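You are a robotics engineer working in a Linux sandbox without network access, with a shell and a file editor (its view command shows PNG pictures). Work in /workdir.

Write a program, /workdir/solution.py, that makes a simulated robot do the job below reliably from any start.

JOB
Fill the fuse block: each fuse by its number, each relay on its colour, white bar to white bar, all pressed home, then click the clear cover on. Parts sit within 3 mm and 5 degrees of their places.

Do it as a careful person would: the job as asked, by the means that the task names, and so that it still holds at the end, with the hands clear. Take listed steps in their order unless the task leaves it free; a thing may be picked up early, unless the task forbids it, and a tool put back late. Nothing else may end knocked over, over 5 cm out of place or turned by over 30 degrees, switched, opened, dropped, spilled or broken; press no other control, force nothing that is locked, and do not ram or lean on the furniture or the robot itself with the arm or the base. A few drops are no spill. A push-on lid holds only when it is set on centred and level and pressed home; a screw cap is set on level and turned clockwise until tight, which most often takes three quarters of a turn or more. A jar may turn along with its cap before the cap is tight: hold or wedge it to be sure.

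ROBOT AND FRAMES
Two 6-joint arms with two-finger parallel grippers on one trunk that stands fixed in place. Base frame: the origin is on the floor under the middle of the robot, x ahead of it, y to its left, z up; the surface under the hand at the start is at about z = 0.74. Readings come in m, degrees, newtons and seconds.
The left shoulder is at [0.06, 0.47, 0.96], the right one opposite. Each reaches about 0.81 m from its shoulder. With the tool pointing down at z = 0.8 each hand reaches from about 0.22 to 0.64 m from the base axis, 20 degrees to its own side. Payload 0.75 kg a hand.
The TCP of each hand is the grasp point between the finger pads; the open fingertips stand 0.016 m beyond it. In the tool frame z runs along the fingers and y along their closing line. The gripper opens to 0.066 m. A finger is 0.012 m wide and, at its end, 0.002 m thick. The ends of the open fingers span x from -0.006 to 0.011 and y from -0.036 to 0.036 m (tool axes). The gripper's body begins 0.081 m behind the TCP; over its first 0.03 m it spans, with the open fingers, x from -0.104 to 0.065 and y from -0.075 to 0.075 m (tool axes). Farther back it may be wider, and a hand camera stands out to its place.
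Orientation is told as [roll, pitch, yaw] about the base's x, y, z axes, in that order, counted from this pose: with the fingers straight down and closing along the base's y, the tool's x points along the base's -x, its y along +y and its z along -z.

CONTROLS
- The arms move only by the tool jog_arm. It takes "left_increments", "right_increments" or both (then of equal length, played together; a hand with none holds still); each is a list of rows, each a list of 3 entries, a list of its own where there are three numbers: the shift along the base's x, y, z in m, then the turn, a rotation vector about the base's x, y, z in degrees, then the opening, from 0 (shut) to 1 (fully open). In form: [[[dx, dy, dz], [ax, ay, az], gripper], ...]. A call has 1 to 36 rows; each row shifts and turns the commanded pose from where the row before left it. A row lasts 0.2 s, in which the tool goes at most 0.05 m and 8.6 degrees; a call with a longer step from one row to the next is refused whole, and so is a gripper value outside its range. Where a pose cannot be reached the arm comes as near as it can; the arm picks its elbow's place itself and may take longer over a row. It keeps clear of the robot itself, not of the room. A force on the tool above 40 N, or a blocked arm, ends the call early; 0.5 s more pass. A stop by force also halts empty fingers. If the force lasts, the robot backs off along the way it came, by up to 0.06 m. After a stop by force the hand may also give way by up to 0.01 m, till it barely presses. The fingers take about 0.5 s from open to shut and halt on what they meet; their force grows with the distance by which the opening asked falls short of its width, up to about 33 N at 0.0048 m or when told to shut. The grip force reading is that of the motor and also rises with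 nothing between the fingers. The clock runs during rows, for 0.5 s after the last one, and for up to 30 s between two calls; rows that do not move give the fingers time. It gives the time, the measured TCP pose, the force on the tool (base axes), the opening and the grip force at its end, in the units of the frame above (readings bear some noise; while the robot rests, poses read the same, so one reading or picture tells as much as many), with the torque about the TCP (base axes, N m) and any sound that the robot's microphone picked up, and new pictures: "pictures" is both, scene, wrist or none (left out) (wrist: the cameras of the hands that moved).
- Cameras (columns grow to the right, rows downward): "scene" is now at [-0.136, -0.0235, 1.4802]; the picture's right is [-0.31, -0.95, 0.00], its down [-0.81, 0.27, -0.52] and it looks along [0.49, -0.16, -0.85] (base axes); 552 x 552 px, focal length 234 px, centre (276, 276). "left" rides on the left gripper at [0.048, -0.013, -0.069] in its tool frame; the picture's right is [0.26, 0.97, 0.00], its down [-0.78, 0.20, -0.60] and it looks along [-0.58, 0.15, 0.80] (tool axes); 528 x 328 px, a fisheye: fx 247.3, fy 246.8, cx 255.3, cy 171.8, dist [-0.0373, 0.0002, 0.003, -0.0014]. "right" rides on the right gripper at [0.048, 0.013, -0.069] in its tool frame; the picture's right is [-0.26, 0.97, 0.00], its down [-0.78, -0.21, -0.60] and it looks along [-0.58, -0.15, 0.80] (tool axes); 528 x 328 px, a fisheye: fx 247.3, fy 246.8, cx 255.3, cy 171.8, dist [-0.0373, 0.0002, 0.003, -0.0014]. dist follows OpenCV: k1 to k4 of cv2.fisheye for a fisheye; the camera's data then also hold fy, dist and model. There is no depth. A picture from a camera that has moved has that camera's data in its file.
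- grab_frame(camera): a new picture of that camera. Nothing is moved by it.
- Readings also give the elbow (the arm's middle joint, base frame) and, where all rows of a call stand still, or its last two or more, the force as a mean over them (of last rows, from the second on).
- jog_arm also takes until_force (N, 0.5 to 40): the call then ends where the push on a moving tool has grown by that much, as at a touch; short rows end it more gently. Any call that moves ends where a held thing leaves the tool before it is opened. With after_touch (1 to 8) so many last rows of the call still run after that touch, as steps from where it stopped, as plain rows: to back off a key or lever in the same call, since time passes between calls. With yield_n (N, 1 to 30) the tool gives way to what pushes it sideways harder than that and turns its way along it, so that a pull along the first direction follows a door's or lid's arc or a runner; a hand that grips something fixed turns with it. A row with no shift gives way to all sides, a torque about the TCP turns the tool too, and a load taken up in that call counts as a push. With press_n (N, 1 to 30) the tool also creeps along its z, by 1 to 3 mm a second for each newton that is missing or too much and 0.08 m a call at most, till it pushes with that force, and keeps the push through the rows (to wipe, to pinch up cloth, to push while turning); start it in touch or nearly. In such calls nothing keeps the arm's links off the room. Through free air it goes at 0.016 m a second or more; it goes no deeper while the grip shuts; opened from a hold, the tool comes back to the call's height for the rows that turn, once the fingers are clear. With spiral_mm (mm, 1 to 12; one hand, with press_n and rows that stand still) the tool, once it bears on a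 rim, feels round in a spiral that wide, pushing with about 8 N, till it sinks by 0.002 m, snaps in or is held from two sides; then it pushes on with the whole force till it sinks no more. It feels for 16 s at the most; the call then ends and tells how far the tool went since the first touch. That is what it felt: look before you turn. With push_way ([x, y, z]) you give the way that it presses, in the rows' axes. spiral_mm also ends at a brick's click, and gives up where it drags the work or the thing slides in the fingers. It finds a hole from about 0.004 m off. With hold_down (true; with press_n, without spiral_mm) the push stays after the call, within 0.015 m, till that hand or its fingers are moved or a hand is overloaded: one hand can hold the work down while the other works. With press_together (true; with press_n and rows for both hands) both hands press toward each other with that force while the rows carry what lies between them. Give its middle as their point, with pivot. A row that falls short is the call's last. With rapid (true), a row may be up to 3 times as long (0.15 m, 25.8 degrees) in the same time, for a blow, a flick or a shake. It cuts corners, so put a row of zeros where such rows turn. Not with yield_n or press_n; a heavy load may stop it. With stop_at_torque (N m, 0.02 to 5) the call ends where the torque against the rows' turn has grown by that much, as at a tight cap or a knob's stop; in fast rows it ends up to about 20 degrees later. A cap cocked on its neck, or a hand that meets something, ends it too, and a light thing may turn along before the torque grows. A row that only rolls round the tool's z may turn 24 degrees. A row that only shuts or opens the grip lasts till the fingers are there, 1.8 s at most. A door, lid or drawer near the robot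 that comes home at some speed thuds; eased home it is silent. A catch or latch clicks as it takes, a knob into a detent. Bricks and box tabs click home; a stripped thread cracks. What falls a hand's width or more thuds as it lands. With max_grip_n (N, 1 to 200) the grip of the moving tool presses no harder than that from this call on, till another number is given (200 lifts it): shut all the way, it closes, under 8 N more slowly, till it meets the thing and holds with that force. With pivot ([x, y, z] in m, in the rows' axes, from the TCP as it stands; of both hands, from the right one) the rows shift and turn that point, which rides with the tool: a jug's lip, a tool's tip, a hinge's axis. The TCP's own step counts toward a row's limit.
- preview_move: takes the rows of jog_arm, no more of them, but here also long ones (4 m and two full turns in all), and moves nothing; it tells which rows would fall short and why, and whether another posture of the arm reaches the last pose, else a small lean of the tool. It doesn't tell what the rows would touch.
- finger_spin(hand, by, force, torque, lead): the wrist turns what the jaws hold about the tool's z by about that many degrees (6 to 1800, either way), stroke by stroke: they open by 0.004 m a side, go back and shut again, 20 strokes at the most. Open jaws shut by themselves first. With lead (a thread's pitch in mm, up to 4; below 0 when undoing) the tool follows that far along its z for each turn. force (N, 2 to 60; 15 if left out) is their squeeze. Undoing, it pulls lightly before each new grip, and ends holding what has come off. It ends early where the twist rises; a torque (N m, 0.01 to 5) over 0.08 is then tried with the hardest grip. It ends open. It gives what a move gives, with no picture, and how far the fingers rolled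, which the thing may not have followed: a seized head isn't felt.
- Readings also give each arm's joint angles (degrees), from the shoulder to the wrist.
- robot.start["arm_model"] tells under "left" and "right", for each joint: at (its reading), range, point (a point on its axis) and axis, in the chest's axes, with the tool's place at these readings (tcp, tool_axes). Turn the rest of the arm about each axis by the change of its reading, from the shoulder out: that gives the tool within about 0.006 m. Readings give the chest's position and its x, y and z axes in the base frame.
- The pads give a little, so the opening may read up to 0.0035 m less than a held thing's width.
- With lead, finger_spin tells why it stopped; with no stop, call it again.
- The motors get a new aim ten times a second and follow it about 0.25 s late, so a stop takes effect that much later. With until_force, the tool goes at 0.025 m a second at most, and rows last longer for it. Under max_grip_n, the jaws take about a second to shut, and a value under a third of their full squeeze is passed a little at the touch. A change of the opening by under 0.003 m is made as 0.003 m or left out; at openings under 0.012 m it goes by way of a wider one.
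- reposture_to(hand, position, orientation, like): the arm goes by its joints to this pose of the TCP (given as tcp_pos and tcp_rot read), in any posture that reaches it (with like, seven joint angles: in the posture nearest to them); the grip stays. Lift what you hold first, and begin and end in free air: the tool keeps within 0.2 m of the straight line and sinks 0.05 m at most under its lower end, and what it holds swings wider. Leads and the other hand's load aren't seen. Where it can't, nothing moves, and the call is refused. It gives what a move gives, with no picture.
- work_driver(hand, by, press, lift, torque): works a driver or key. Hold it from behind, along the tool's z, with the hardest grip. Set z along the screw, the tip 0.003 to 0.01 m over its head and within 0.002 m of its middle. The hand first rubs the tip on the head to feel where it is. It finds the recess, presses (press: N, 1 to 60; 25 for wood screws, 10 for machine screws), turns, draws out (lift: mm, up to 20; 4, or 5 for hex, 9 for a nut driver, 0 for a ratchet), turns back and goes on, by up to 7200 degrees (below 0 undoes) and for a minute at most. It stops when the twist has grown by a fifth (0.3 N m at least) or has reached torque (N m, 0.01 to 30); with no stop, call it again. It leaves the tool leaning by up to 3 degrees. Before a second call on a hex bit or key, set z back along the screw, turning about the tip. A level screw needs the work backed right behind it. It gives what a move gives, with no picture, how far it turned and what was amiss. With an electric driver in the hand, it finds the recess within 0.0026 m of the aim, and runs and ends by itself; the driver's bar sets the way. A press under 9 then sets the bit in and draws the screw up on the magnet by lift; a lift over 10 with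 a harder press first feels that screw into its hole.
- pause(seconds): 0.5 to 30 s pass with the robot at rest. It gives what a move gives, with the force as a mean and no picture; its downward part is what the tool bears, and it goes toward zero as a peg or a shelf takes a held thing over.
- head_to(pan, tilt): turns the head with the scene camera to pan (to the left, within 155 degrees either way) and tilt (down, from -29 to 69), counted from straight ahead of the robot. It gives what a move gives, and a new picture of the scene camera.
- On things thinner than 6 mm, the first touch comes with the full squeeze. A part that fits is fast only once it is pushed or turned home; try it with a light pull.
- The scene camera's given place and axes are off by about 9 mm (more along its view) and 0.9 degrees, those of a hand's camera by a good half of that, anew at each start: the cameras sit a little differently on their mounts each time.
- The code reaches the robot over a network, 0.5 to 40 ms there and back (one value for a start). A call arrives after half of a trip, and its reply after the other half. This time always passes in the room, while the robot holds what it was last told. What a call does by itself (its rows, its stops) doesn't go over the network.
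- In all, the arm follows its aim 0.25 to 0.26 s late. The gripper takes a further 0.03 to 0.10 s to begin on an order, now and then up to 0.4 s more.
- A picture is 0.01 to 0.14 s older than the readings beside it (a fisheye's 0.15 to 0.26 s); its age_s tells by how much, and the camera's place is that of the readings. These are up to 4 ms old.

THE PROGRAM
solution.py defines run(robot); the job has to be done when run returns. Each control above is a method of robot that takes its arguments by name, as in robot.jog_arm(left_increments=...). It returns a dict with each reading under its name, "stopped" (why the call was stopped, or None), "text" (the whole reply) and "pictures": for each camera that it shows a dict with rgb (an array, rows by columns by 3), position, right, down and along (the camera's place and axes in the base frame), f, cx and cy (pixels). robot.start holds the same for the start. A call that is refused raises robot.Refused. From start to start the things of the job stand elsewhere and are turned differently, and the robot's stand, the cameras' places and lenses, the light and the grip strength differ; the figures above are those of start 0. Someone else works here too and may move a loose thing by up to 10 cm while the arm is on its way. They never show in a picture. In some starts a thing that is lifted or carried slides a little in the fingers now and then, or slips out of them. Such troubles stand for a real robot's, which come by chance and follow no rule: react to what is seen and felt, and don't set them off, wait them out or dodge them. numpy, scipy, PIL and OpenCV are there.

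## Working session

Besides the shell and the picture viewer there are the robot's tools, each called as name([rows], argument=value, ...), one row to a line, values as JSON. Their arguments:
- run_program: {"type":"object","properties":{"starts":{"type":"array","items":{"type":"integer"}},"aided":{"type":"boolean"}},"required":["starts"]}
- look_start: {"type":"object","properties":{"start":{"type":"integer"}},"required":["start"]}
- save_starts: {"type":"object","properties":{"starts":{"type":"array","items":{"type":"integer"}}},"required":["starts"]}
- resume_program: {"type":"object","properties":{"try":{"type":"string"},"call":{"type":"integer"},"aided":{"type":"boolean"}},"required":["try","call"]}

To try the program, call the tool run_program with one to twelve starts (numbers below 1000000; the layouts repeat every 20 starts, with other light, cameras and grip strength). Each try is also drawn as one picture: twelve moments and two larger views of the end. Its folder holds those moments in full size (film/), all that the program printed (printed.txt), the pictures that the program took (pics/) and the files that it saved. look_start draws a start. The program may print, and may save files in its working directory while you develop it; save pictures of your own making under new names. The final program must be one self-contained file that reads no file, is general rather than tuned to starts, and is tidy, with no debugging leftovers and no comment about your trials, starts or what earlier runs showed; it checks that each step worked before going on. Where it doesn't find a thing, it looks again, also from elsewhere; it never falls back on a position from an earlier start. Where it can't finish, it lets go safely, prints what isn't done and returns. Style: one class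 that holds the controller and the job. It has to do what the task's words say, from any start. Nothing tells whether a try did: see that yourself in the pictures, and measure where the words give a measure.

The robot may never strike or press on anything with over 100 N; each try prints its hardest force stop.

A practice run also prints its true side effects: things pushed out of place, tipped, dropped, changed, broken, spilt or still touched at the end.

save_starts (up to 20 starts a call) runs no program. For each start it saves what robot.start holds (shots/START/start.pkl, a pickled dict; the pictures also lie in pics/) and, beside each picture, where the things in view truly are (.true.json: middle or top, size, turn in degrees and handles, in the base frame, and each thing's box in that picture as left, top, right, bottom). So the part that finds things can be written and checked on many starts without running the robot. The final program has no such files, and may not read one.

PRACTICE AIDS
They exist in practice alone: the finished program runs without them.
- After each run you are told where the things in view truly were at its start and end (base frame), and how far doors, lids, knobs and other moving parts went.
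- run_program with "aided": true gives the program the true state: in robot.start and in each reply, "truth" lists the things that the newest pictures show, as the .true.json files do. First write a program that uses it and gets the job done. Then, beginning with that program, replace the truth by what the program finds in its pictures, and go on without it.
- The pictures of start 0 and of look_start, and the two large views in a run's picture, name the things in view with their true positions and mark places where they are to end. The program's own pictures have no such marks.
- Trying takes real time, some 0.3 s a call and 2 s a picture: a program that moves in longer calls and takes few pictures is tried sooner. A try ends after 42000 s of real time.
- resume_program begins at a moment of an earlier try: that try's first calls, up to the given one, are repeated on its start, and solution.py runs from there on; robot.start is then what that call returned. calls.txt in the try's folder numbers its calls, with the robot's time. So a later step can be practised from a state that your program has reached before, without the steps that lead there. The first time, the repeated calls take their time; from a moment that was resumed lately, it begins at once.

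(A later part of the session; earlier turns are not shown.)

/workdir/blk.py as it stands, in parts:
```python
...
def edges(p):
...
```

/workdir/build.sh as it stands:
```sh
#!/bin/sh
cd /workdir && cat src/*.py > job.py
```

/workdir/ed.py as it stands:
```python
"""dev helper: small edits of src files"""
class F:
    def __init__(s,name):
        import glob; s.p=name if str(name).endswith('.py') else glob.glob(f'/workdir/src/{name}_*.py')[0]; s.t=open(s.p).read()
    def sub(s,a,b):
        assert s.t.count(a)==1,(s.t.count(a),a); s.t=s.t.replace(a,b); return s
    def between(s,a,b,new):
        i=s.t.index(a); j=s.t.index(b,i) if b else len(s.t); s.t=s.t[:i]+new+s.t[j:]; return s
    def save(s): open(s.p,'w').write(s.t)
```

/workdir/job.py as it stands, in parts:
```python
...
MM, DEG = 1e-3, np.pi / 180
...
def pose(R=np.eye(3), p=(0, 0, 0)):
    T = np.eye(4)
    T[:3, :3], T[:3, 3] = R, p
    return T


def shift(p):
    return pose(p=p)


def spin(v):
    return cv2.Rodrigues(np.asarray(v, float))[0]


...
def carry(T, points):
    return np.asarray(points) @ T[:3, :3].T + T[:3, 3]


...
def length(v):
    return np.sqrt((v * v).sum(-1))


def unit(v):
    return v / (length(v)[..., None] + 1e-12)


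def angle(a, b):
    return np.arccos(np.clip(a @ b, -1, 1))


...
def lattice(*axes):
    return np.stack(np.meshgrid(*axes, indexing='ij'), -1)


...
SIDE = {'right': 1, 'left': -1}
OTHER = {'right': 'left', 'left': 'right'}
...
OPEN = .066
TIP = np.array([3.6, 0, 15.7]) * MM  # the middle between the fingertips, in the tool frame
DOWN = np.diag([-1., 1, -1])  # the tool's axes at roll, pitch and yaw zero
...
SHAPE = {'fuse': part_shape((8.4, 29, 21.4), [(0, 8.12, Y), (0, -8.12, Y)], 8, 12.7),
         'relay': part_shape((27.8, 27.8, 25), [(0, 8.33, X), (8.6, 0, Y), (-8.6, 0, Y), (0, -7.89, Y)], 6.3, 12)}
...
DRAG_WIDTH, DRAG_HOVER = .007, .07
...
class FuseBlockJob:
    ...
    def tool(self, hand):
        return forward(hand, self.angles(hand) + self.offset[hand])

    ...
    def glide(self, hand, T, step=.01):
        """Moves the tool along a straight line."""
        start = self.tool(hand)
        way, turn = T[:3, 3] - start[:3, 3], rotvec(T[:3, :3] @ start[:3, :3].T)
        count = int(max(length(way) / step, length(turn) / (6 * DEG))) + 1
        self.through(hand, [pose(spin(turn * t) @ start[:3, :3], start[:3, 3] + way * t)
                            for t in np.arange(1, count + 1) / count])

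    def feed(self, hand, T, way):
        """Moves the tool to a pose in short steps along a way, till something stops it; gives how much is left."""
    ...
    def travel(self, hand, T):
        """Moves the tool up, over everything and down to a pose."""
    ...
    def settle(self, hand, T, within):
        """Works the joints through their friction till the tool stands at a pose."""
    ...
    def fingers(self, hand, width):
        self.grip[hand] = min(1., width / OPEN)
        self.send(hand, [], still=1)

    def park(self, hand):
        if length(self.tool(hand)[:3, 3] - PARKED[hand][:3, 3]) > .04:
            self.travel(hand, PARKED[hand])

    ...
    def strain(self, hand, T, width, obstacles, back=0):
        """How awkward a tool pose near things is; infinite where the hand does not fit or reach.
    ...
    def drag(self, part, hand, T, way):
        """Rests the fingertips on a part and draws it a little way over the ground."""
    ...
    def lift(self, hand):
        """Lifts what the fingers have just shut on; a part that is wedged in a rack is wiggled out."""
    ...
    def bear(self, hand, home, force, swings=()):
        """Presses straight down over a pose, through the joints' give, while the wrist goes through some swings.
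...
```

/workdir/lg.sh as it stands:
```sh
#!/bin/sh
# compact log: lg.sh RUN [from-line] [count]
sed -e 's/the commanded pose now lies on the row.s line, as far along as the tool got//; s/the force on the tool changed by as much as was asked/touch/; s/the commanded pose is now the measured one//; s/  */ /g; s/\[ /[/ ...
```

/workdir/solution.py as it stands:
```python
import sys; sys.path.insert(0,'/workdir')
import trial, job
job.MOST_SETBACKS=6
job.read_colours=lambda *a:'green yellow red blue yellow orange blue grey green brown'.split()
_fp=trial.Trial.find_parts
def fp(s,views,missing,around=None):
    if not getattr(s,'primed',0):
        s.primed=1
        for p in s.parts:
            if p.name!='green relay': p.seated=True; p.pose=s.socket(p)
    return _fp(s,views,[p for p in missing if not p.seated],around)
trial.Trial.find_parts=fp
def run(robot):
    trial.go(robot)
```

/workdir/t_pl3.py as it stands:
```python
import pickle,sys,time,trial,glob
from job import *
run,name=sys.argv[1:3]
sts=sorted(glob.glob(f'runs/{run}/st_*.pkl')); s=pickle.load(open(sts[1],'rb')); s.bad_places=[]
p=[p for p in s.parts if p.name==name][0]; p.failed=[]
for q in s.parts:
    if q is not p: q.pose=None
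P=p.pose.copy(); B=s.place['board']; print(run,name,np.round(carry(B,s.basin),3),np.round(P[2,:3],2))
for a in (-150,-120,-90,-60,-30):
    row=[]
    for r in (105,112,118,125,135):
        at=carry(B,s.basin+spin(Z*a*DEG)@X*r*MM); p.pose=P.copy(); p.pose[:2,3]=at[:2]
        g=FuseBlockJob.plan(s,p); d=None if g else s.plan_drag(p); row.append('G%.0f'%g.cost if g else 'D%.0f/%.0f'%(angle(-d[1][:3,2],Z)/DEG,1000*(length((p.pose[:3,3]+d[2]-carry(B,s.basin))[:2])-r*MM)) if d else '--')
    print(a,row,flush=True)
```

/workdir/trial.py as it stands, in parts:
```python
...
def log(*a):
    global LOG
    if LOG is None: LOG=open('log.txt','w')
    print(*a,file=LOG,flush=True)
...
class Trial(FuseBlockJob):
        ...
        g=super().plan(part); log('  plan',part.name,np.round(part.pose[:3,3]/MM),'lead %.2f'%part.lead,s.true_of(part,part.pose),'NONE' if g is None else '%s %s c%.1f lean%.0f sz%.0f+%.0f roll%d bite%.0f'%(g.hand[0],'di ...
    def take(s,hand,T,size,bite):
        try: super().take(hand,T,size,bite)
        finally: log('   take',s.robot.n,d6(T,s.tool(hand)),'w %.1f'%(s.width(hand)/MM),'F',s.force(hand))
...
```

```bash
cd /workdir && cat > /tmp/e5.py <<'EOF'
from ed import F
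f=F(6)
f.between("    def plan_drag(self, part):","        for yaw, far in lattice(",'''    def touches(self, part, top, obstacles):
        """Ways to pinch a part as it lies, or to rest the fingertips on its top, best first."""
        found, centre = [], part.pose[:3, 3]
        for yaw, lean in lattice(range(0, 360, 20), (-48, -40, -30, 0, 30, 40, 48)).reshape(-1, 2):
            R = spin(Z * yaw * DEG) @ spin(Y * lean * DEG) @ DOWN
            closing = R[:, 1] @ part.pose[:3, :3]
            span = SHAPE[part.kind].points @ closing
            pinch = centre + R[:, 1] * (span.min() + span.max()) / 2, np.ptp(span) + .012, 1 - np.abs(closing).max()
            rest = top + R[:, 0] * np.sign(R[2, 0].round(2)) * 5 * MM, DRAG_WIDTH, .7 - .3 * (len(part.failed) % 3)
            for hand, (tip, opening, risk) in product(SIDE, (pinch, rest)):
                T = pose(R, tip - R @ TIP)
                found.append(Record(hand=hand, tool=T, opening=opening,
                                    cost=15 * risk + self.strain(hand, T, opening, obstacles, DRAG_HOVER)))
        return sorted(found, key=lambda touch: touch.cost)

    def plan_drag(self, part):
        """A touch on a part and a way along which it comes to more room or off a prop; or None."""
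        shape, centre = SHAPE[part.kind], part.pose[:3, 3]
        obstacles, outline = self.obstacles(part, centre), carry(part.pose, np.vstack([shape.edges.at, shape.points]))
        k, best = (np.abs(part.pose[2, :3]) / shape.half).argmax(), (np.inf, None)
        top, slope = centre + Z * shape.half[k] / abs(part.pose[2, k]), part.pose[:3, k] * np.sign(part.pose[2, k])
        touches = self.touches(part, top, obstacles)[:10]
''')
f.between("            for cost, hand, T in touches[:6]:","        return best[1]\n\n    # ----",'''            for touch in touches:
                cost = touch.cost + ease - room / MM + 20 * far - 40 * slope @ unit(way)
                cost += self.strain(touch.hand, shift(way) @ touch.tool, touch.opening, obstacles, DRAG_HOVER)
                if cost < best[0]:
                    best = cost, (touch, way)
''')
f.between("    def drag(self, part","    def lift(self, hand):",'''    def drag(self, part, touch, way):
        """Pinches a part, or rests the fingertips on it, and draws it a little way over the ground."""
        hand, T, pinch = touch.hand, touch.tool, touch.opening > DRAG_WIDTH
        near = T @ shift(-.025 * Z) if pinch else shift(4 * MM * Z) @ T
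        self.park(OTHER[hand])
        self.grip[hand] = touch.opening / OPEN
        self.travel(hand, T @ shift(-DRAG_HOVER * Z))
        try:
            self.glide(hand, near)
            self.settle(hand, near, 1.2 * MM)
            if pinch:
                self.feed(hand, T, T[:3, 2])
                self.fingers(hand, 0)
                self.feed(hand, shift(way + MM * Z) @ T, unit(way))
            else:
                for far in (0, *np.arange(0, length(way) + 8 * MM, 7 * MM)):
                    self.bear(hand, shift(unit(way) * far) @ T, 6)
                    if length((unit(way) * far + (T - self.tool(hand))[:3, 3])[:2]) > .017:
                        break
        finally:
            part.pose = shift((self.tool(hand) - T)[:3, 3] * [1, 1, 0]) @ part.pose
            self.fingers(hand, touch.opening)
            self.glide(hand, self.tool(hand) @ shift(-DRAG_HOVER * Z))

''')
f.save()
F(1).sub("from contextlib import suppress\n","from contextlib import suppress\nfrom itertools import product\n").save()
EOF
python3 /tmp/e5.py && ./build.sh && awk 'length>120' job.py
sed -i "s/'D%.0f\/%.0f'%(angle(-d\[1\]\[:3,2\],Z)\/DEG,/'%s%.0f\/%.0f'%('P' if d[0].opening>DRAG_WIDTH else 'D',angle(-d[0].tool[:3,2],Z)\/DEG,/; s/+d\[2\]-carry/+d[1]-carry/; s/(105,112,118,125,135)/(105,112,120,130,145)/" t_pl3.py
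python3 - <<'EOF'
t=open('/workdir/trial.py').read()
t=t.replace("    def take(s,hand,T,size,bite):","""    def plan_drag(s,part):
        d=super().plan_drag(part); log('  plan_drag','NONE' if d is None else '%s open %.0f lean %.0f c%.1f way %s'%(d[0].hand,d[0].opening/MM,angle(-d[0].tool[:3,2],Z)/DEG,d[0].cost,np.round(d[1]/MM))); return d
    def take(s,hand,T,size,bite):""")
open('/workdir/trial.py','w').write(t)
EOF
(time python3 t_pl3.py 033_start179 'green relay' > /tmp/a.txt & python3 t_pl3.py 035_start183 'blue fuse' > /tmp/b.txt; wait) 2>&1 | grep real; cat /tmp/a.txt /tmp/b.txt
```

```text
real	2m50.269s
033_start179 green relay [0.6 0.2 0.8] [1. 0. 0.]
-150 ['--', 'P48/53', 'P48/52', 'P40/36', 'P30/51']
-120 ['--', 'P48/65', 'P40/59', 'P48/65', 'P40/63']
-90 ['--', 'P48/65', 'P40/65', 'P40/64', 'P30/65']
-60 ['--', 'P48/7', 'P40/65', 'P40/65', 'P40/41']
-30 ['--', '--', '--', 'D48/42', 'D40/29']
035_start183 blue fuse [0.7 0.2 0.8] [-1.  0. -0.]
-150 ['P48/65', 'P40/39', 'P40/40', 'P30/40', 'P30/39']
-120 ['--', 'P48/59', 'P48/59', 'P40/59', 'P40/63']
-90 ['P48/64', 'P40/64', 'P40/65', 'P40/64', 'P30/65']
-60 ['--', 'P48/7', 'P40/59', 'P40/59', 'G18']
-30 ['--', '--', '--', '--', '--']
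```

resume_program(try="036_start199", call=586, aided=true)

```text
start 199: the program ran to its end; ended at 1387 s after 269 calls; force stops 0; side effects: none; picture: runs/039_start199/film.png
truly, at the start (base frame, m): fuse block middle [0.352, -0.19, 0.769], turned -90.0 degrees; blue cube relay middle [0.394, 0.068, 0.772], turned -90.0 degrees; grey cube relay middle [0.484, -0.06, 0.754], turned 51.0 degrees; green cube relay middle [0.448, 0.183, 0.754], turned -94.0 degrees; brown cube relay middle [0.394, 0.018, 0.772], turned 180.0 degrees; thirty amp fuse middle [0.325, 0.169, 0.751], turned 53.0 degrees; twenty amp fuse middle [0.3, 0.029, 0.771], turned -90.0 degrees; fifty amp fuse middle [0.3, -0.002, 0.771], turned -90.0 degrees; sixty amp fuse middle [0.3, 0.188, 0.744], turned -28.0 degrees; twenty amp fuse middle [0.3, -0.033, 0.771], turned -90.0 degrees; forty amp fuse middle [0.3, 0.06, 0.771], turned -90.0 degrees; clear fuse cover middle [0.376, -0.424, 0.784], turned -109.0 degrees; sponge middle [0.515, 0.04, 0.756]; scrap basin middle [0.645, 0.21, 0.791], turned -90.0 degrees; old heat sink middle [0.609, 0.225, 0.752], turned -105.0 degrees; dead capacitor middle [0.655, 0.17, 0.762], turned -90.0 degrees
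truly, at the end (base frame, m): fuse block middle [0.351, -0.191, 0.769], turned -90.0 degrees; blue cube relay middle [0.381, -0.123, 0.794], turned -90.0 degrees; grey cube relay middle [0.381, -0.168, 0.794], turned -90.0 degrees; green cube relay middle [0.381, -0.213, 0.794], turned -90.0 degrees; brown cube relay middle [0.381, -0.258, 0.794], turned -90.0 degrees; thirty amp fuse middle [0.339, -0.116, 0.791], turned 90.0 degrees; twenty amp fuse middle [0.339, -0.146, 0.791], turned -90.0 degrees; fifty amp fuse middle [0.339, -0.176, 0.791], turned -90.0 degrees; sixty amp fuse middle [0.339, -0.206, 0.791], turned 90.0 degrees; twenty amp fuse middle [0.339, -0.236, 0.791], turned -90.0 degrees; forty amp fuse middle [0.339, -0.266, 0.791], turned -90.0 degrees; clear fuse cover middle [0.359, -0.191, 0.804], turned -90.0 degrees; red test probe middle [0.5, -0.41, 0.745], turned -90.0 degrees; memory stick middle [0.515, 0.468, 0.775], turned -90.0 degrees; black test probe middle [0.524, -0.41, 0.745], turned -90.0 degrees; multimeter knob middle [0.541, -0.3, 0.776], turned to 0.0 degrees (shut 0.0, open 120.0)
truly, parts that move: multimeter knob turns from 0 (shut) to 120 (open) degrees: 0 at the start, 0 to 0 on the way, 0 at the end
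Setback: the fingers did not shut on the right thing.
Setback: the fingers did not shut on the right thing.
The block is filled and covered.
end t=1387 calls 269 cpu 22
```

```bash
cd /workdir && cp -r src src_v8; ./lg.sh 039_start199 1 48 160
```

```text
survey 2 t=936
 found green relay [524. 207. 753.] lead 0.41 err [4.5 -0.1 -0.6] tilt 90/90
inspect 34 t=1009 green relay
 found green relay [524. 208. 748.] lead 0.31 err [4.7 1.4 -5.7] tilt 90/90
 plan green relay [524. 208. 748.] lead 0.31 err [4.7 1.4 -5.7] tilt 90/90 NONE
 plan_drag left open 52 lean 40 c3.8 way [-65. 0. 0.]
drag 40 t=1028 green relay
 feed 49 n6 [-0.6 -0.4 0.4] [-0. 0. 0.1]
 feed 66 n16 [-0.6 -1.2 -1.3] [0.2 -0.1 -0.1]
inspect 68 t=1062 green relay
 found green relay [455. 210. 754.] lead 0.28 err [2.8 -0. -0.4] tilt 90/90
 plan green relay [455. 210. 754.] lead 0.28 err [2.8 -0. -0.4] tilt 90/90 l direct c3.6 lean15 sz28+13 roll-15 bite21
pick 74 t=1080 green relay
 refit 76 pick sc 0.57 [-0.1 0.7 -0.3] [-0.7 0.1 -0.] err [3.4 -0.4 -0.5] tilt 90/90 was [2.8 -0. -0.4] t 90/90
 feed 84 n6 [-1.6 0.8 0.2] [-0.1 -0.2 -0.2]
 take 87 [0. -2.3 -46.8] [0.5 0.3 -0.1] w 41.0 F [4.5 -2.6 -4.9]
!! 87 RuntimeError('the fingers did not shut on the right thing')
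inspect 90 t=1099 green relay
 found green relay [459. 208. 754.] lead 0.32 err [2.4 0.4 -0.4] tilt 89/90
 plan green relay [459. 208. 754.] lead 0.32 err [2.4 0.4 -0.4] tilt 89/90 l direct c7.6 lean16 sz28+13 roll-15 bite21
pick 96 t=1112 green relay
 refit 98 pick sc 0.56 [-0.1 0.4 0.2] [-1.6 -0. 0.1] err [2.7 0.5 -0.5] tilt 89/90 was [2.4 0.4 -0.4] t 89/90
 feed 106 n6 [0.3 1.3 1.2] [-0.2 -0.1 0.1]
 take 109 [0.3 -1.5 -48.9] [0.3 0.3 -0.1] w 40.4 F [7.1 -6.3 -5.3]
!! 109 RuntimeError('the fingers did not shut on the right thing')
inspect 112 t=1132 green relay
 found green relay [462. 207. 754.] lead 0.25 err [2.3 0.4 -0.4] tilt 90/90
 plan green relay [462. 207. 754.] lead 0.25 err [2.3 0.4 -0.4] tilt 90/90 l LAY c9.5 lean21 sz28+13 roll15 bite23
pick 118 t=1146 green relay
 refit 120 pick sc 0.61 [-0.1 0. -1.1] [0.1 0. -0.3] err [2.1 -0.7 -0.5] tilt 90/90 was [2.3 0.4 -0.4] t 90/90
 feed 129 n6 [-0.8 -0.7 1.1] [-0.1 -0.1 -0.1]
 take 130 [-1.2 -0.8 1.] [-0.1 -0.2 -0.1] w 28.8 F [-4.1 2.5 4.2]
 feed 133 n3 [-0.2 1. 0.8] [-0.1 -0.1 -0.2]
 refit 135 hold sc 0.37 [-0.1 -0.1 -0.2] [-0. -0. 0.1] err [2.3 -0.6 -1.3] tilt 90/90 was [2.4 -0.5 -1.2] t 90/90
lay 135 t=1164 left
 refit 137 hold sc 0.27 [0.1 -0.1 -0.3] [-0. -0.1 0.1] err [3.1 0.7 -1.4] tilt 90/89 was [3. 0.3 -1.4] t 90/89
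 feed 140 n2 [-1.4 1. -1.] [-0.3 -0.2 0.7]
inspect 143 t=1180 green relay
 found green relay [352. 225. 754.] lead 0.41 err [3.3 -0.2 -0.2] tilt 90/90
 plan green relay [352. 225. 754.] lead 0.41 err [3.3 -0.2 -0.2] tilt 90/90 l direct c0.0 lean0 sz28+15 roll0 bite17
pick 149 t=1195 green relay
 refit 151 pick sc 0.69 [-0.1 0.9 0.1] [-0.1 -0. -0.3] err [2.4 -0.3 -0.3] tilt 90/90 was [3.3 -0.2 -0.2] t 90/90
 feed 159 n6 [0.6 0.4 -0.2] [-0.1 0. -0.1]
 take 160 [0. 0.2 0.1] [0. -0.2 0.2] w 26.9 F [-0.3 0.2 4.3]
 feed 163 n3 [0.3 0. -0.7] [0.2 0.1 -0.2]
 refit 165 hold sc 0.77 [-2. 0.2 1.3] [-0. 0. -0.1] err [2.9 -0.6 -1.4] tilt 90/90 was [3.2 0.6 0.7] t 90/90
hand_over 165 t=1212
 refit 166 hold sc 0.78 [-0.4 0.2 -0.2] [0. 0.3 -0.] err [2.1 -0.4 -2.2] tilt 90/90 was [2.3 -0.6 -1.8] t 90/90
```

```bash
cd /workdir && ls && wc -l src/*.py && md5sum final_v7.py job.py solution.py && ls tries 2>/dev/null | tail -5
```

```text
__pycache__
alltruth.txt
an1.py
an2.py
an3.py
an4.py
arm.py
blk.py
build.sh
cl.py
core.py
crops.py
data.py
dev.py
driver.py
e1.py
ed.py
ex.py
exp_drop.py
exp_drop2.py
exp_guard.py
exp_ins1.py
final_v7.py
fitarm.py
fitblk.py
fitboard.py
fitfing.py
geo.py
jl.py
jl2.py
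jl3.py
jl4.py
job.py
job_v4.py
kin.py
lg.sh
log.txt
mont.py
oor.py
parts.py
pics
plot.py
rackgeo.py
runs
see.py
shots
show.py
sm.py
solution.py
src
src_v1
src_v2
src_v3
src_v4
src_v5
src_v6
src_v7
src_v8
start0
stiff.py
sv.py
t_188.py
t_199.py
t_199b.py
t_all.py
t_all2.py
t_bar.py
t_bar2.py
t_bas.py
t_base.py
t_blk.py
t_bx.py
t_bx2.py
t_cal.py
t_ch.py
t_ch2.py
t_col.py
t_col2.py
t_cov.py
t_cov2.py
t_crop.py
t_cv.py
t_cv2.py
t_cv3.py
t_cv4.py
t_cv5.py
t_cv6.py
t_cv7.py
t_false.py
t_find.py
t_fit.py
t_guard.py
t_guard2.py
t_guard3.py
t_ho.py
t_ho2.py
t_ho3.py
t_lab.py
t_or.py
t_or2.py
t_pin.py
t_pl.py
t_pl2.py
t_pl3.py
t_plan.py
t_post.py
t_reg.py
t_scanb.py
t_sh.py
t_show.py
t_sl.py
t_top.py
t_wb.py
t_wb2.py
t_wb3.py
tr.py
trial.py
v
vc.py
   217 src/1_geometry.py
    91 src/2_things.py
   295 src/3_vision.py
   249 src/4_parts.py
   410 src/5_control.py
   598 src/6_job.py
     4 src/7_end.py
  1864 total
2d30fe80f1cbb8cdf38c282241e3101a  final_v7.py
673c738b77a4a4489be1a5c5011bc76d  job.py
c55bb603d23abd6e4f253a98dc9f12d0  solution.py
```

```bash
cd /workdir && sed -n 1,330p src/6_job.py
```

```text
    def inspect(self, part):
        """Finds a part anew in close views from several sides of its last known place."""
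        centre, back, views = part.pose[:3, 3], inverse(self.place['board']), []
        hand = min(SIDE, key=lambda h: length(shoulder(h) - centre))
        (x, y, _), home = carry(back, centre) / MM, back[:3, :3] @ (shoulder(hand) - centre)
        for sides in ((-100, 0, 100), (160, 50, -50)):
            views += self.sweep({hand: [(x, y, np.arctan2(home[1], home[0]) / DEG + side, 28, 165) for side in sides]})
            self.find_parts(views, [part], centre)
            if part.pose is not None and part.lead > .1 and length(part.pose[:3, 3] - centre) < .04:
                return
        if part.pose is None:
            part.decoys.append(centre)
            raise RuntimeError(f'the {part.name} is not where it was')

    def follow_block(self, views, sideways, least):
        """Corrects the block's place from views of it, if it has moved by no more than some millimetres."""
        self.loosen('block', sideways, .1, .7 * sideways)
        if self.calibrate(views, ['block'], (6, 4, 3, 2, 2))['block'] < least:
            self.surveyed = False
            raise RuntimeError('the fuse block is not where it was')

    def on_board(self, T):
        return carry(inverse(self.place['board']), T[:3, 3])

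    # ------------------------------------------------------------------------------------------------------- planning

    def obstacles(self, part, centre):
        """What a hand may meet near a point; the fingertips may come right down to the board and the table."""
        return [b for b in moved(shift(-2 * MM * Z), self.floor()) + self.solids(part) if gap(centre, [b]) < .13]

    def strain(self, hand, T, width, obstacles, back=0):
        """How awkward a tool pose near things is; infinite where the hand does not fit or reach.

        The way up from there has to be free as well, once the hand has drawn back by some length.
        """
        points = carry(T, hand_points(width))
        room, body = gap(points, obstacles), len(GRIPPER_BODY)
        room = min(room[:-body].min(), room[-body:].min() - 5 * MM)
        if room < 1.2 * MM or self.under_basin(points - back * T[:3, 2]):
            return np.inf
        poses = T, T @ LAST_LOOK, shift(HOVER * Z - back * T[:3, 2]) @ T
        leeway = min(self.leeway(hand, at, hand_points(width)) for at in poses)
        if leeway < 4 * DEG:
            return np.inf
        return (max(0, 3 - room / MM) + (leeway < 12 * DEG) + angle(-T[:3, 2], Z) / DEG / 25
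                + max(0, -gap(points, moved(self.place['board'], [BEYOND])).min()) / .012)

    def grasps(self, part, hand, at, choices):
        """Those of some grasps that a hand can take on a part at a pose, with their openings and costs."""
        found, obstacles = [], self.obstacles(part, at[:3, 3])
        for grasp in choices:
            if -at[2, :3] @ grasp.tool[:3, 2] > np.cos(MOST_LEAN) and not (grasp.roll and at[2, 2] > .98):
                T = at @ grasp.tool
                again = sum(h == hand and length(untwist(inverse(T) @ F) * [50, 50, 50, 1, 1, 1]) < .5
                            for h, F in part.failed)
                for spare, cost in ((.013, 0),) if grasp.roll else ((.015, 0), (.009, .8), (.005, 2.8)):
                    cost += grasp.cost + 4 * again + self.strain(hand, T, grasp.size + spare, obstacles)
                    if cost < np.inf:
                        found.append(Record(**{**vars(grasp), 'cost': cost}, hand=hand, opening=grasp.size + spare))
        return found

    def resting_places(self, part):
        """Free, flat places where the part could lie on its x face, best first."""
        board, shape, found = self.place['board'], SHAPE[part.kind], []
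        ground, others = [TABLE, BOARD] + RACKS, moved(inverse(board), self.solids(part)[len(RACKS):])
        spots = lattice(range(-490, -100, 15), (-48, -24, -1, 24, 48), [0]).reshape(-1, 1, 3) * MM
        for yaw in range(0, 360, 30):
            R = spin(Z * yaw * DEG) @ spin(Y * 90 * DEG)
            body = CORNERS * shape.half
            under = spots + np.vstack([body, shape.pin_edges.at, body + CORNERS * 5 * MM, body + CORNERS * .018]) @ R.T
            level = np.max([np.where((np.abs(under - b.pose[:3, 3]) < b.half)[..., :2].all(-1),
                                     b.pose[2, 3] + b.half[2], -1) for b in ground], 0)
            under[..., 2] = level[:, :1] + shape.half[0]
            for spot, heights, room in zip(spots[:, 0], level, gap(under[:, :-8], others).min(1)):
                flat = np.ptp(heights[:8]) < MM and heights[:-8].max() < heights[0] + MM
                if flat and room > .008 and (heights[0] < .01 or spot[1] < 0):
                    T = board @ pose(R, spot + (heights[0] + shape.half[0]) * Z)
                    cost = 2 * (np.ptp(heights) > MM) + max(0, .035 - room) / .008
                    cost += length((spot + .41 * X) * [4, 16, 0])
                    cost += sum(4 * (length(T[:3, 3] - p) < .035) for p in self.bad_places)
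                    found.append(Record(pose=T, cost=cost))
        return sorted(found, key=lambda place: place.cost)

    def plan_laying(self, part, hand, hold, places, anyhow=False):
        """The cost, the tool's pose and the part's pose at rest, for laying it where the left hand can take it."""
        best, shape = (np.inf, None, None), SHAPE[part.kind]
        opening = np.ptp(carry(hold, shape.points)[:, 1]) + .009
        for turn, fall in topples(part.kind, hold, anyhow):
            lean = angle((hold @ turn)[:3, 0], Z) - fall
            for place in places:
                if place.cost + (fall / 8 + lean / 25) / DEG + .3 >= best[0]:
                    break
                flat = place.pose @ inverse(turn)
                T = flat @ inverse(hold)
                T = pose(spin(unit(np.cross(T[:3, 2], -Z)) * fall), flat[:3, 3]) @ shift(-flat[:3, 3]) @ T
                if joints(hand, T) is None:
                    continue
                lowest = min(carry(T @ hold, shape.points)[:, 2].min(),
                             carry(T, finger_points(opening, [0]))[..., 2].min() + MM)
                T = shift(Z * (flat[2, 3] - shape.half[0] - lowest + .5 * MM)) @ T
                cost = place.cost + fall / 8 / DEG + self.strain(hand, T, opening, self.obstacles(part, flat[:3, 3]))
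                if cost < best[0] and (anyhow or any(g.cost < 7 for g in self.grasps(
                        part, 'left', place.pose, DIRECT_GRASPS[part.kind, 'left']))):
                    best = cost, T, flat
        return best

    def plan(self, part):
        """The best grasp on a part: one that leads on to its socket, or else one to lay it down anew."""
        options = [g for hand in SIDE for g in self.grasps(part, hand, part.pose, DIRECT_GRASPS[part.kind, hand])]
        if min((g.cost for g in options), default=np.inf) > 8:
            places = self.resting_places(part)
            for hand in SIDE:
                ways = []
                for grasp in self.grasps(part, hand, part.pose, [g for g in GRASPS[part.kind] if g.serves != hand]):
                    hold = between_pads(inverse(grasp.tool), SHAPE[part.kind].points)
                    ways += [(grasp.cost + fall / 8 / DEG, hold, grasp) for _, fall in topples(part.kind, hold)]
                for least, hold, grasp in sorted(ways, key=lambda way: way[0])[:16]:
                    if all(least + 5.5 < g.cost for g in options):
                        cost = grasp.cost + 5 + self.plan_laying(part, hand, hold, places)[0]
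                        options.append(Record(**{**vars(grasp), 'cost': cost}))
        return min((g for g in options if g.cost < np.inf), key=lambda g: g.cost + 2 * (g.hand == 'left'), default=None)

    def touches(self, part, top, obstacles):
        """Ways to pinch a part as it lies, or to rest the fingertips on its top, best first."""
        found, centre = [], part.pose[:3, 3]
        for yaw, lean in lattice(range(0, 360, 20), (-48, -40, -30, 0, 30, 40, 48)).reshape(-1, 2):
            R = spin(Z * yaw * DEG) @ spin(Y * lean * DEG) @ DOWN
            closing = R[:, 1] @ part.pose[:3, :3]
            span = SHAPE[part.kind].points @ closing
            pinch = centre + R[:, 1] * (span.min() + span.max()) / 2, np.ptp(span) + .012, 1 - np.abs(closing).max()
            rest = top + R[:, 0] * np.sign(R[2, 0].round(2)) * 5 * MM, DRAG_WIDTH, .7 - .3 * (len(part.failed) % 3)
            for hand, (tip, opening, risk) in product(SIDE, (pinch, rest)):
                T = pose(R, tip - R @ TIP)
                found.append(Record(hand=hand, tool=T, opening=opening,
                                    cost=15 * risk + self.strain(hand, T, opening, obstacles, DRAG_HOVER)))
        return sorted(found, key=lambda touch: touch.cost)

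    def plan_drag(self, part):
        """A touch on a part and a way along which it comes to more room or off a prop; or None."""
        shape, centre = SHAPE[part.kind], part.pose[:3, 3]
        obstacles, outline = self.obstacles(part, centre), carry(part.pose, np.vstack([shape.edges.at, shape.points]))
        k, best = (np.abs(part.pose[2, :3]) / shape.half).argmax(), (np.inf, None)
        top, slope = centre + Z * shape.half[k] / abs(part.pose[2, k]), part.pose[:3, k] * np.sign(part.pose[2, k])
        touches = self.touches(part, top, obstacles)[:10]
        for yaw, far in lattice(range(0, 360, 15), (.04, .065)).reshape(-1, 2):
            way = self.place['board'][:3, :3] @ spin(Z * yaw * DEG) @ X * far
            room = min(gap(outline + t * way, obstacles).min() for t in (.15, .3, .5, .75, 1))
            if room < min(gap(outline, obstacles).min(), 0) - MM or gap(centre + way, self.floor()) > .03:
                continue
            ease = min((g.cost for hand in SIDE
                        for g in self.grasps(part, hand, shift(way) @ part.pose, GRASPS[part.kind][::5])), default=20)
            for touch in touches:
                cost = touch.cost + ease - room / MM + 20 * far - 40 * slope @ unit(way)
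                cost += self.strain(touch.hand, shift(way) @ touch.tool, touch.opening, obstacles, DRAG_HOVER)
                if cost < best[0]:
                    best = cost, (touch, way)
        return best[1]

    # ------------------------------------------------------------------------------------------------------- handling

    def take(self, hand, T, size, bite):
        """Brings the open fingers from a little way back to a pose and shuts them on a thing of some size."""
        opening, near = OPEN * self.grip[hand], T @ shift(-(bite + 4 * MM) * Z)
        self.glide(hand, T @ shift(-HOVER * Z))
        self.glide(hand, near)
        self.settle(hand, near, 1.2 * MM)
        trouble = 'the fingers met something on their way'
        if self.feed(hand, T, T[:3, 2]) < 4 * MM:
            self.fingers(hand, 0)
            if self.grips(hand, size):
                return
            trouble = 'the fingers did not shut on the right thing'
            self.fingers(hand, opening)
        self.glide(hand, T @ shift(-HOVER * Z))
        raise RuntimeError(trouble)

    def grips(self, hand, size):
        return -3.7 * MM < self.width(hand) - size < 1.5 * MM

    def note_hold(self, hand, part, size, direct, views):
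        """Notes how a hand holds a part that it has just seen in some views."""
        shape = SHAPE[part.kind]
        self.held[hand] = Record(part=part, name=part.name, size=size, spare=SPARE, points=shape.points,
                                 boxes=shape.boxes, direct=direct, tries=0,
                                 hold=between_pads(inverse(self.tool(hand)) @ part.pose, shape.points),
                                 bars=bar_evidence(views, part.pose) + [.15, 0, 0, 0])

    def check_grip(self, hand):
        held = self.held[hand]
        if held and not self.grips(hand, held.size):
            self.held[hand], self.surveyed = None, self.surveyed and not held.part
            raise RuntimeError(f'the {held.name} has slipped from the {hand} hand')

    def check_hold(self, hand, bar=False):
        """Looks where the part lies between the fingers now, and if asked where its bar is; gives the view."""
        held, view = self.held[hand], self.look(hand)
        self.check_grip(hand)
        tool = view.eye @ inverse(self.mount[hand])
        T, score = refit([view], held.part, tool @ held.hold, tool[:3, 1], (1.2, .3, .3, .5), [])
        if score > .48:
            held.hold = inverse(tool) @ T
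        held.bars += bar * bar_evidence([view], tool @ held.hold)
        return view

    def drag(self, part, touch, way):
        """Pinches a part, or rests the fingertips on it, and draws it a little way over the ground."""
        hand, T, pinch = touch.hand, touch.tool, touch.opening > DRAG_WIDTH
        near = T @ shift(-.025 * Z) if pinch else shift(4 * MM * Z) @ T
        self.park(OTHER[hand])
        self.grip[hand] = touch.opening / OPEN
        self.travel(hand, T @ shift(-DRAG_HOVER * Z))
        try:
            self.glide(hand, near)
            self.settle(hand, near, 1.2 * MM)
            if pinch:
                self.feed(hand, T, T[:3, 2])
                self.fingers(hand, 0)
                self.feed(hand, shift(way + MM * Z) @ T, unit(way))
            else:
                for far in (0, *np.arange(0, length(way) + 8 * MM, 7 * MM)):
                    self.bear(hand, shift(unit(way) * far) @ T, 6)
                    if length((unit(way) * far + (T - self.tool(hand))[:3, 3])[:2]) > .017:
                        break
        finally:
            part.pose = shift((self.tool(hand) - T)[:3, 3] * [1, 1, 0]) @ part.pose
            self.fingers(hand, touch.opening)
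            self.glide(hand, self.tool(hand) @ shift(-DRAG_HOVER * Z))

    def lift(self, hand):
        """Lifts what the fingers have just shut on; a part that is wedged in a rack is wiggled out."""
        start = self.tool(hand)
        for _ in range(5):
            if self.feed(hand, shift(Z * (self.tool(hand)[2, 3] - start[2, 3] + .013)) @ start, Z) < 4 * MM:
                return self.glide(hand, shift(HOVER * Z) @ start, step=6 * MM)
            self.surveyed = self.held[hand].direct = False
            self.bear(hand, start, -20, WIGGLE)
        self.bear(hand, start, 0)
        self.release(hand)
        raise RuntimeError('the part is stuck')

    def pick(self, part, grasp):
        hand, T = grasp.hand, part.pose @ grasp.tool
        self.park(OTHER[hand])
        self.grip[hand] = grasp.opening / OPEN
        part.failed.append((hand, T))
        self.travel(hand, T @ LAST_LOOK)
        views = [self.look(hand)]
        seen, score = refit(views, part, part.pose, Z, (2, .3, .5, 3), self.solids(part))
        if score < .3:
            raise RuntimeError(f'the {part.name} is not where it was')
        part.pose = seen
        self.take(hand, seen @ grasp.tool, grasp.size, grasp.bite)
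        self.note_hold(hand, part, grasp.size, grasp.serves == hand, views)
        off = inverse(self.socket(part)) @ seen
        if self.held[hand].direct and length(off[:2, 3]) < 3 * MM and off[2, 3] < 8 * MM and off[2, 2] > .98:
            self.seat_part(hand, shift(-off[2, 3] * Z) @ self.tool(hand), again=True)
        else:
            self.lift(hand)
            part.pose = None
            self.check_hold(hand, bar=True)
            part.failed.pop()

    def release(self, hand):
        """Opens the fingers a little, draws them back and feels whether the thing has stayed behind."""
        held = self.held[hand]
        self.fingers(hand, held.size + held.spare)
        self.held[hand] = None
        self.glide(hand, self.tool(hand) @ shift(-HOVER * Z), step=6 * MM)
        self.fingers(hand, 0)
        if self.grips(hand, held.size):
            self.held[hand], held.spare = held, held.spare + .01
            raise RuntimeError(f'the {held.name} has stayed in the {hand} hand')

    def put_down(self, hand, T):
        self.glide(hand, shift(8 * MM * Z) @ T)
        self.settle(hand, shift(8 * MM * Z) @ T, 2 * MM)
        self.feed(hand, T, -Z)
        self.release(hand)

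    def lay(self, hand):
        """Lays the part in a hand flat at a free place, if may be where the left hand can take it from the side."""
        held, part = self.held[hand], self.held[hand].part
        self.park(OTHER[hand])
        places = self.resting_places(part)
        for look in (True, False):
            _, T, flat = self.plan_laying(part, hand, held.hold, places)
            if T is None:
                _, T, flat = self.plan_laying(part, hand, held.hold, places, anyhow=True)
            if T is None:
                raise RuntimeError(f'there is no place to lay the {part.name} down')
            self.bad_places.append(flat[:3, 3])
            self.travel(hand, shift(.035 * Z) @ T)
            self.bad_places.pop()
            if look:
                before = held.hold
                self.check_hold(hand)
                if length(untwist(inverse(before) @ held.hold) * [1, 1, 1, .025, .025, .025]) < 2 * MM:
                    break
        self.bad_places.append(flat[:3, 3])
        part.pose = flat
        self.put_down(hand, T)
        self.bad_places.pop()

    def hand_over(self):
        """The right hand takes the part from the top while the left holds it from the side."""
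        held, part = self.held['left'], self.held['left'].part
        half = SHAPE[part.kind].half
        self.check_hold('left', bar=True)
        turn = max(QUARTER_TURNS, key=lambda t: (held.hold @ t)[2, 0])
        meeting = MEETING @ inverse(turn)
        self.travel('left', meeting @ inverse(held.hold))
        self.check_hold('left')
        part.pose = self.tool('left') @ held.hold
        grasp, size = turn @ FROM_THE_TOP, 2 * half @ np.abs(turn[:3, 0])
        self.grip['right'] = (size + .013) / OPEN
        try:
            self.travel('right', part.pose @ grasp @ shift(-2 * HOVER * Z))
            views = []
            for aside in ((.045, 0), (-.015, -.035), (-.008, 0)):
                self.glide('right', part.pose @ grasp @ shift([*aside, -HOVER]))
                views.append(self.look('right'))
            part.pose, score = refit(views, part, part.pose, meeting[:3, :3] @ turn[:3, 1], (3, 3, .7, 1), [], True)
            if score < .35:
                raise RuntimeError(f'the right hand does not see the {part.name}')
            self.take('right', part.pose @ grasp, size, half[2])
            self.note_hold('right', part, size, True, views)
            self.fingers('left', held.size + .016)
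            self.held['left'] = None
        finally:
            part.pose = None
```

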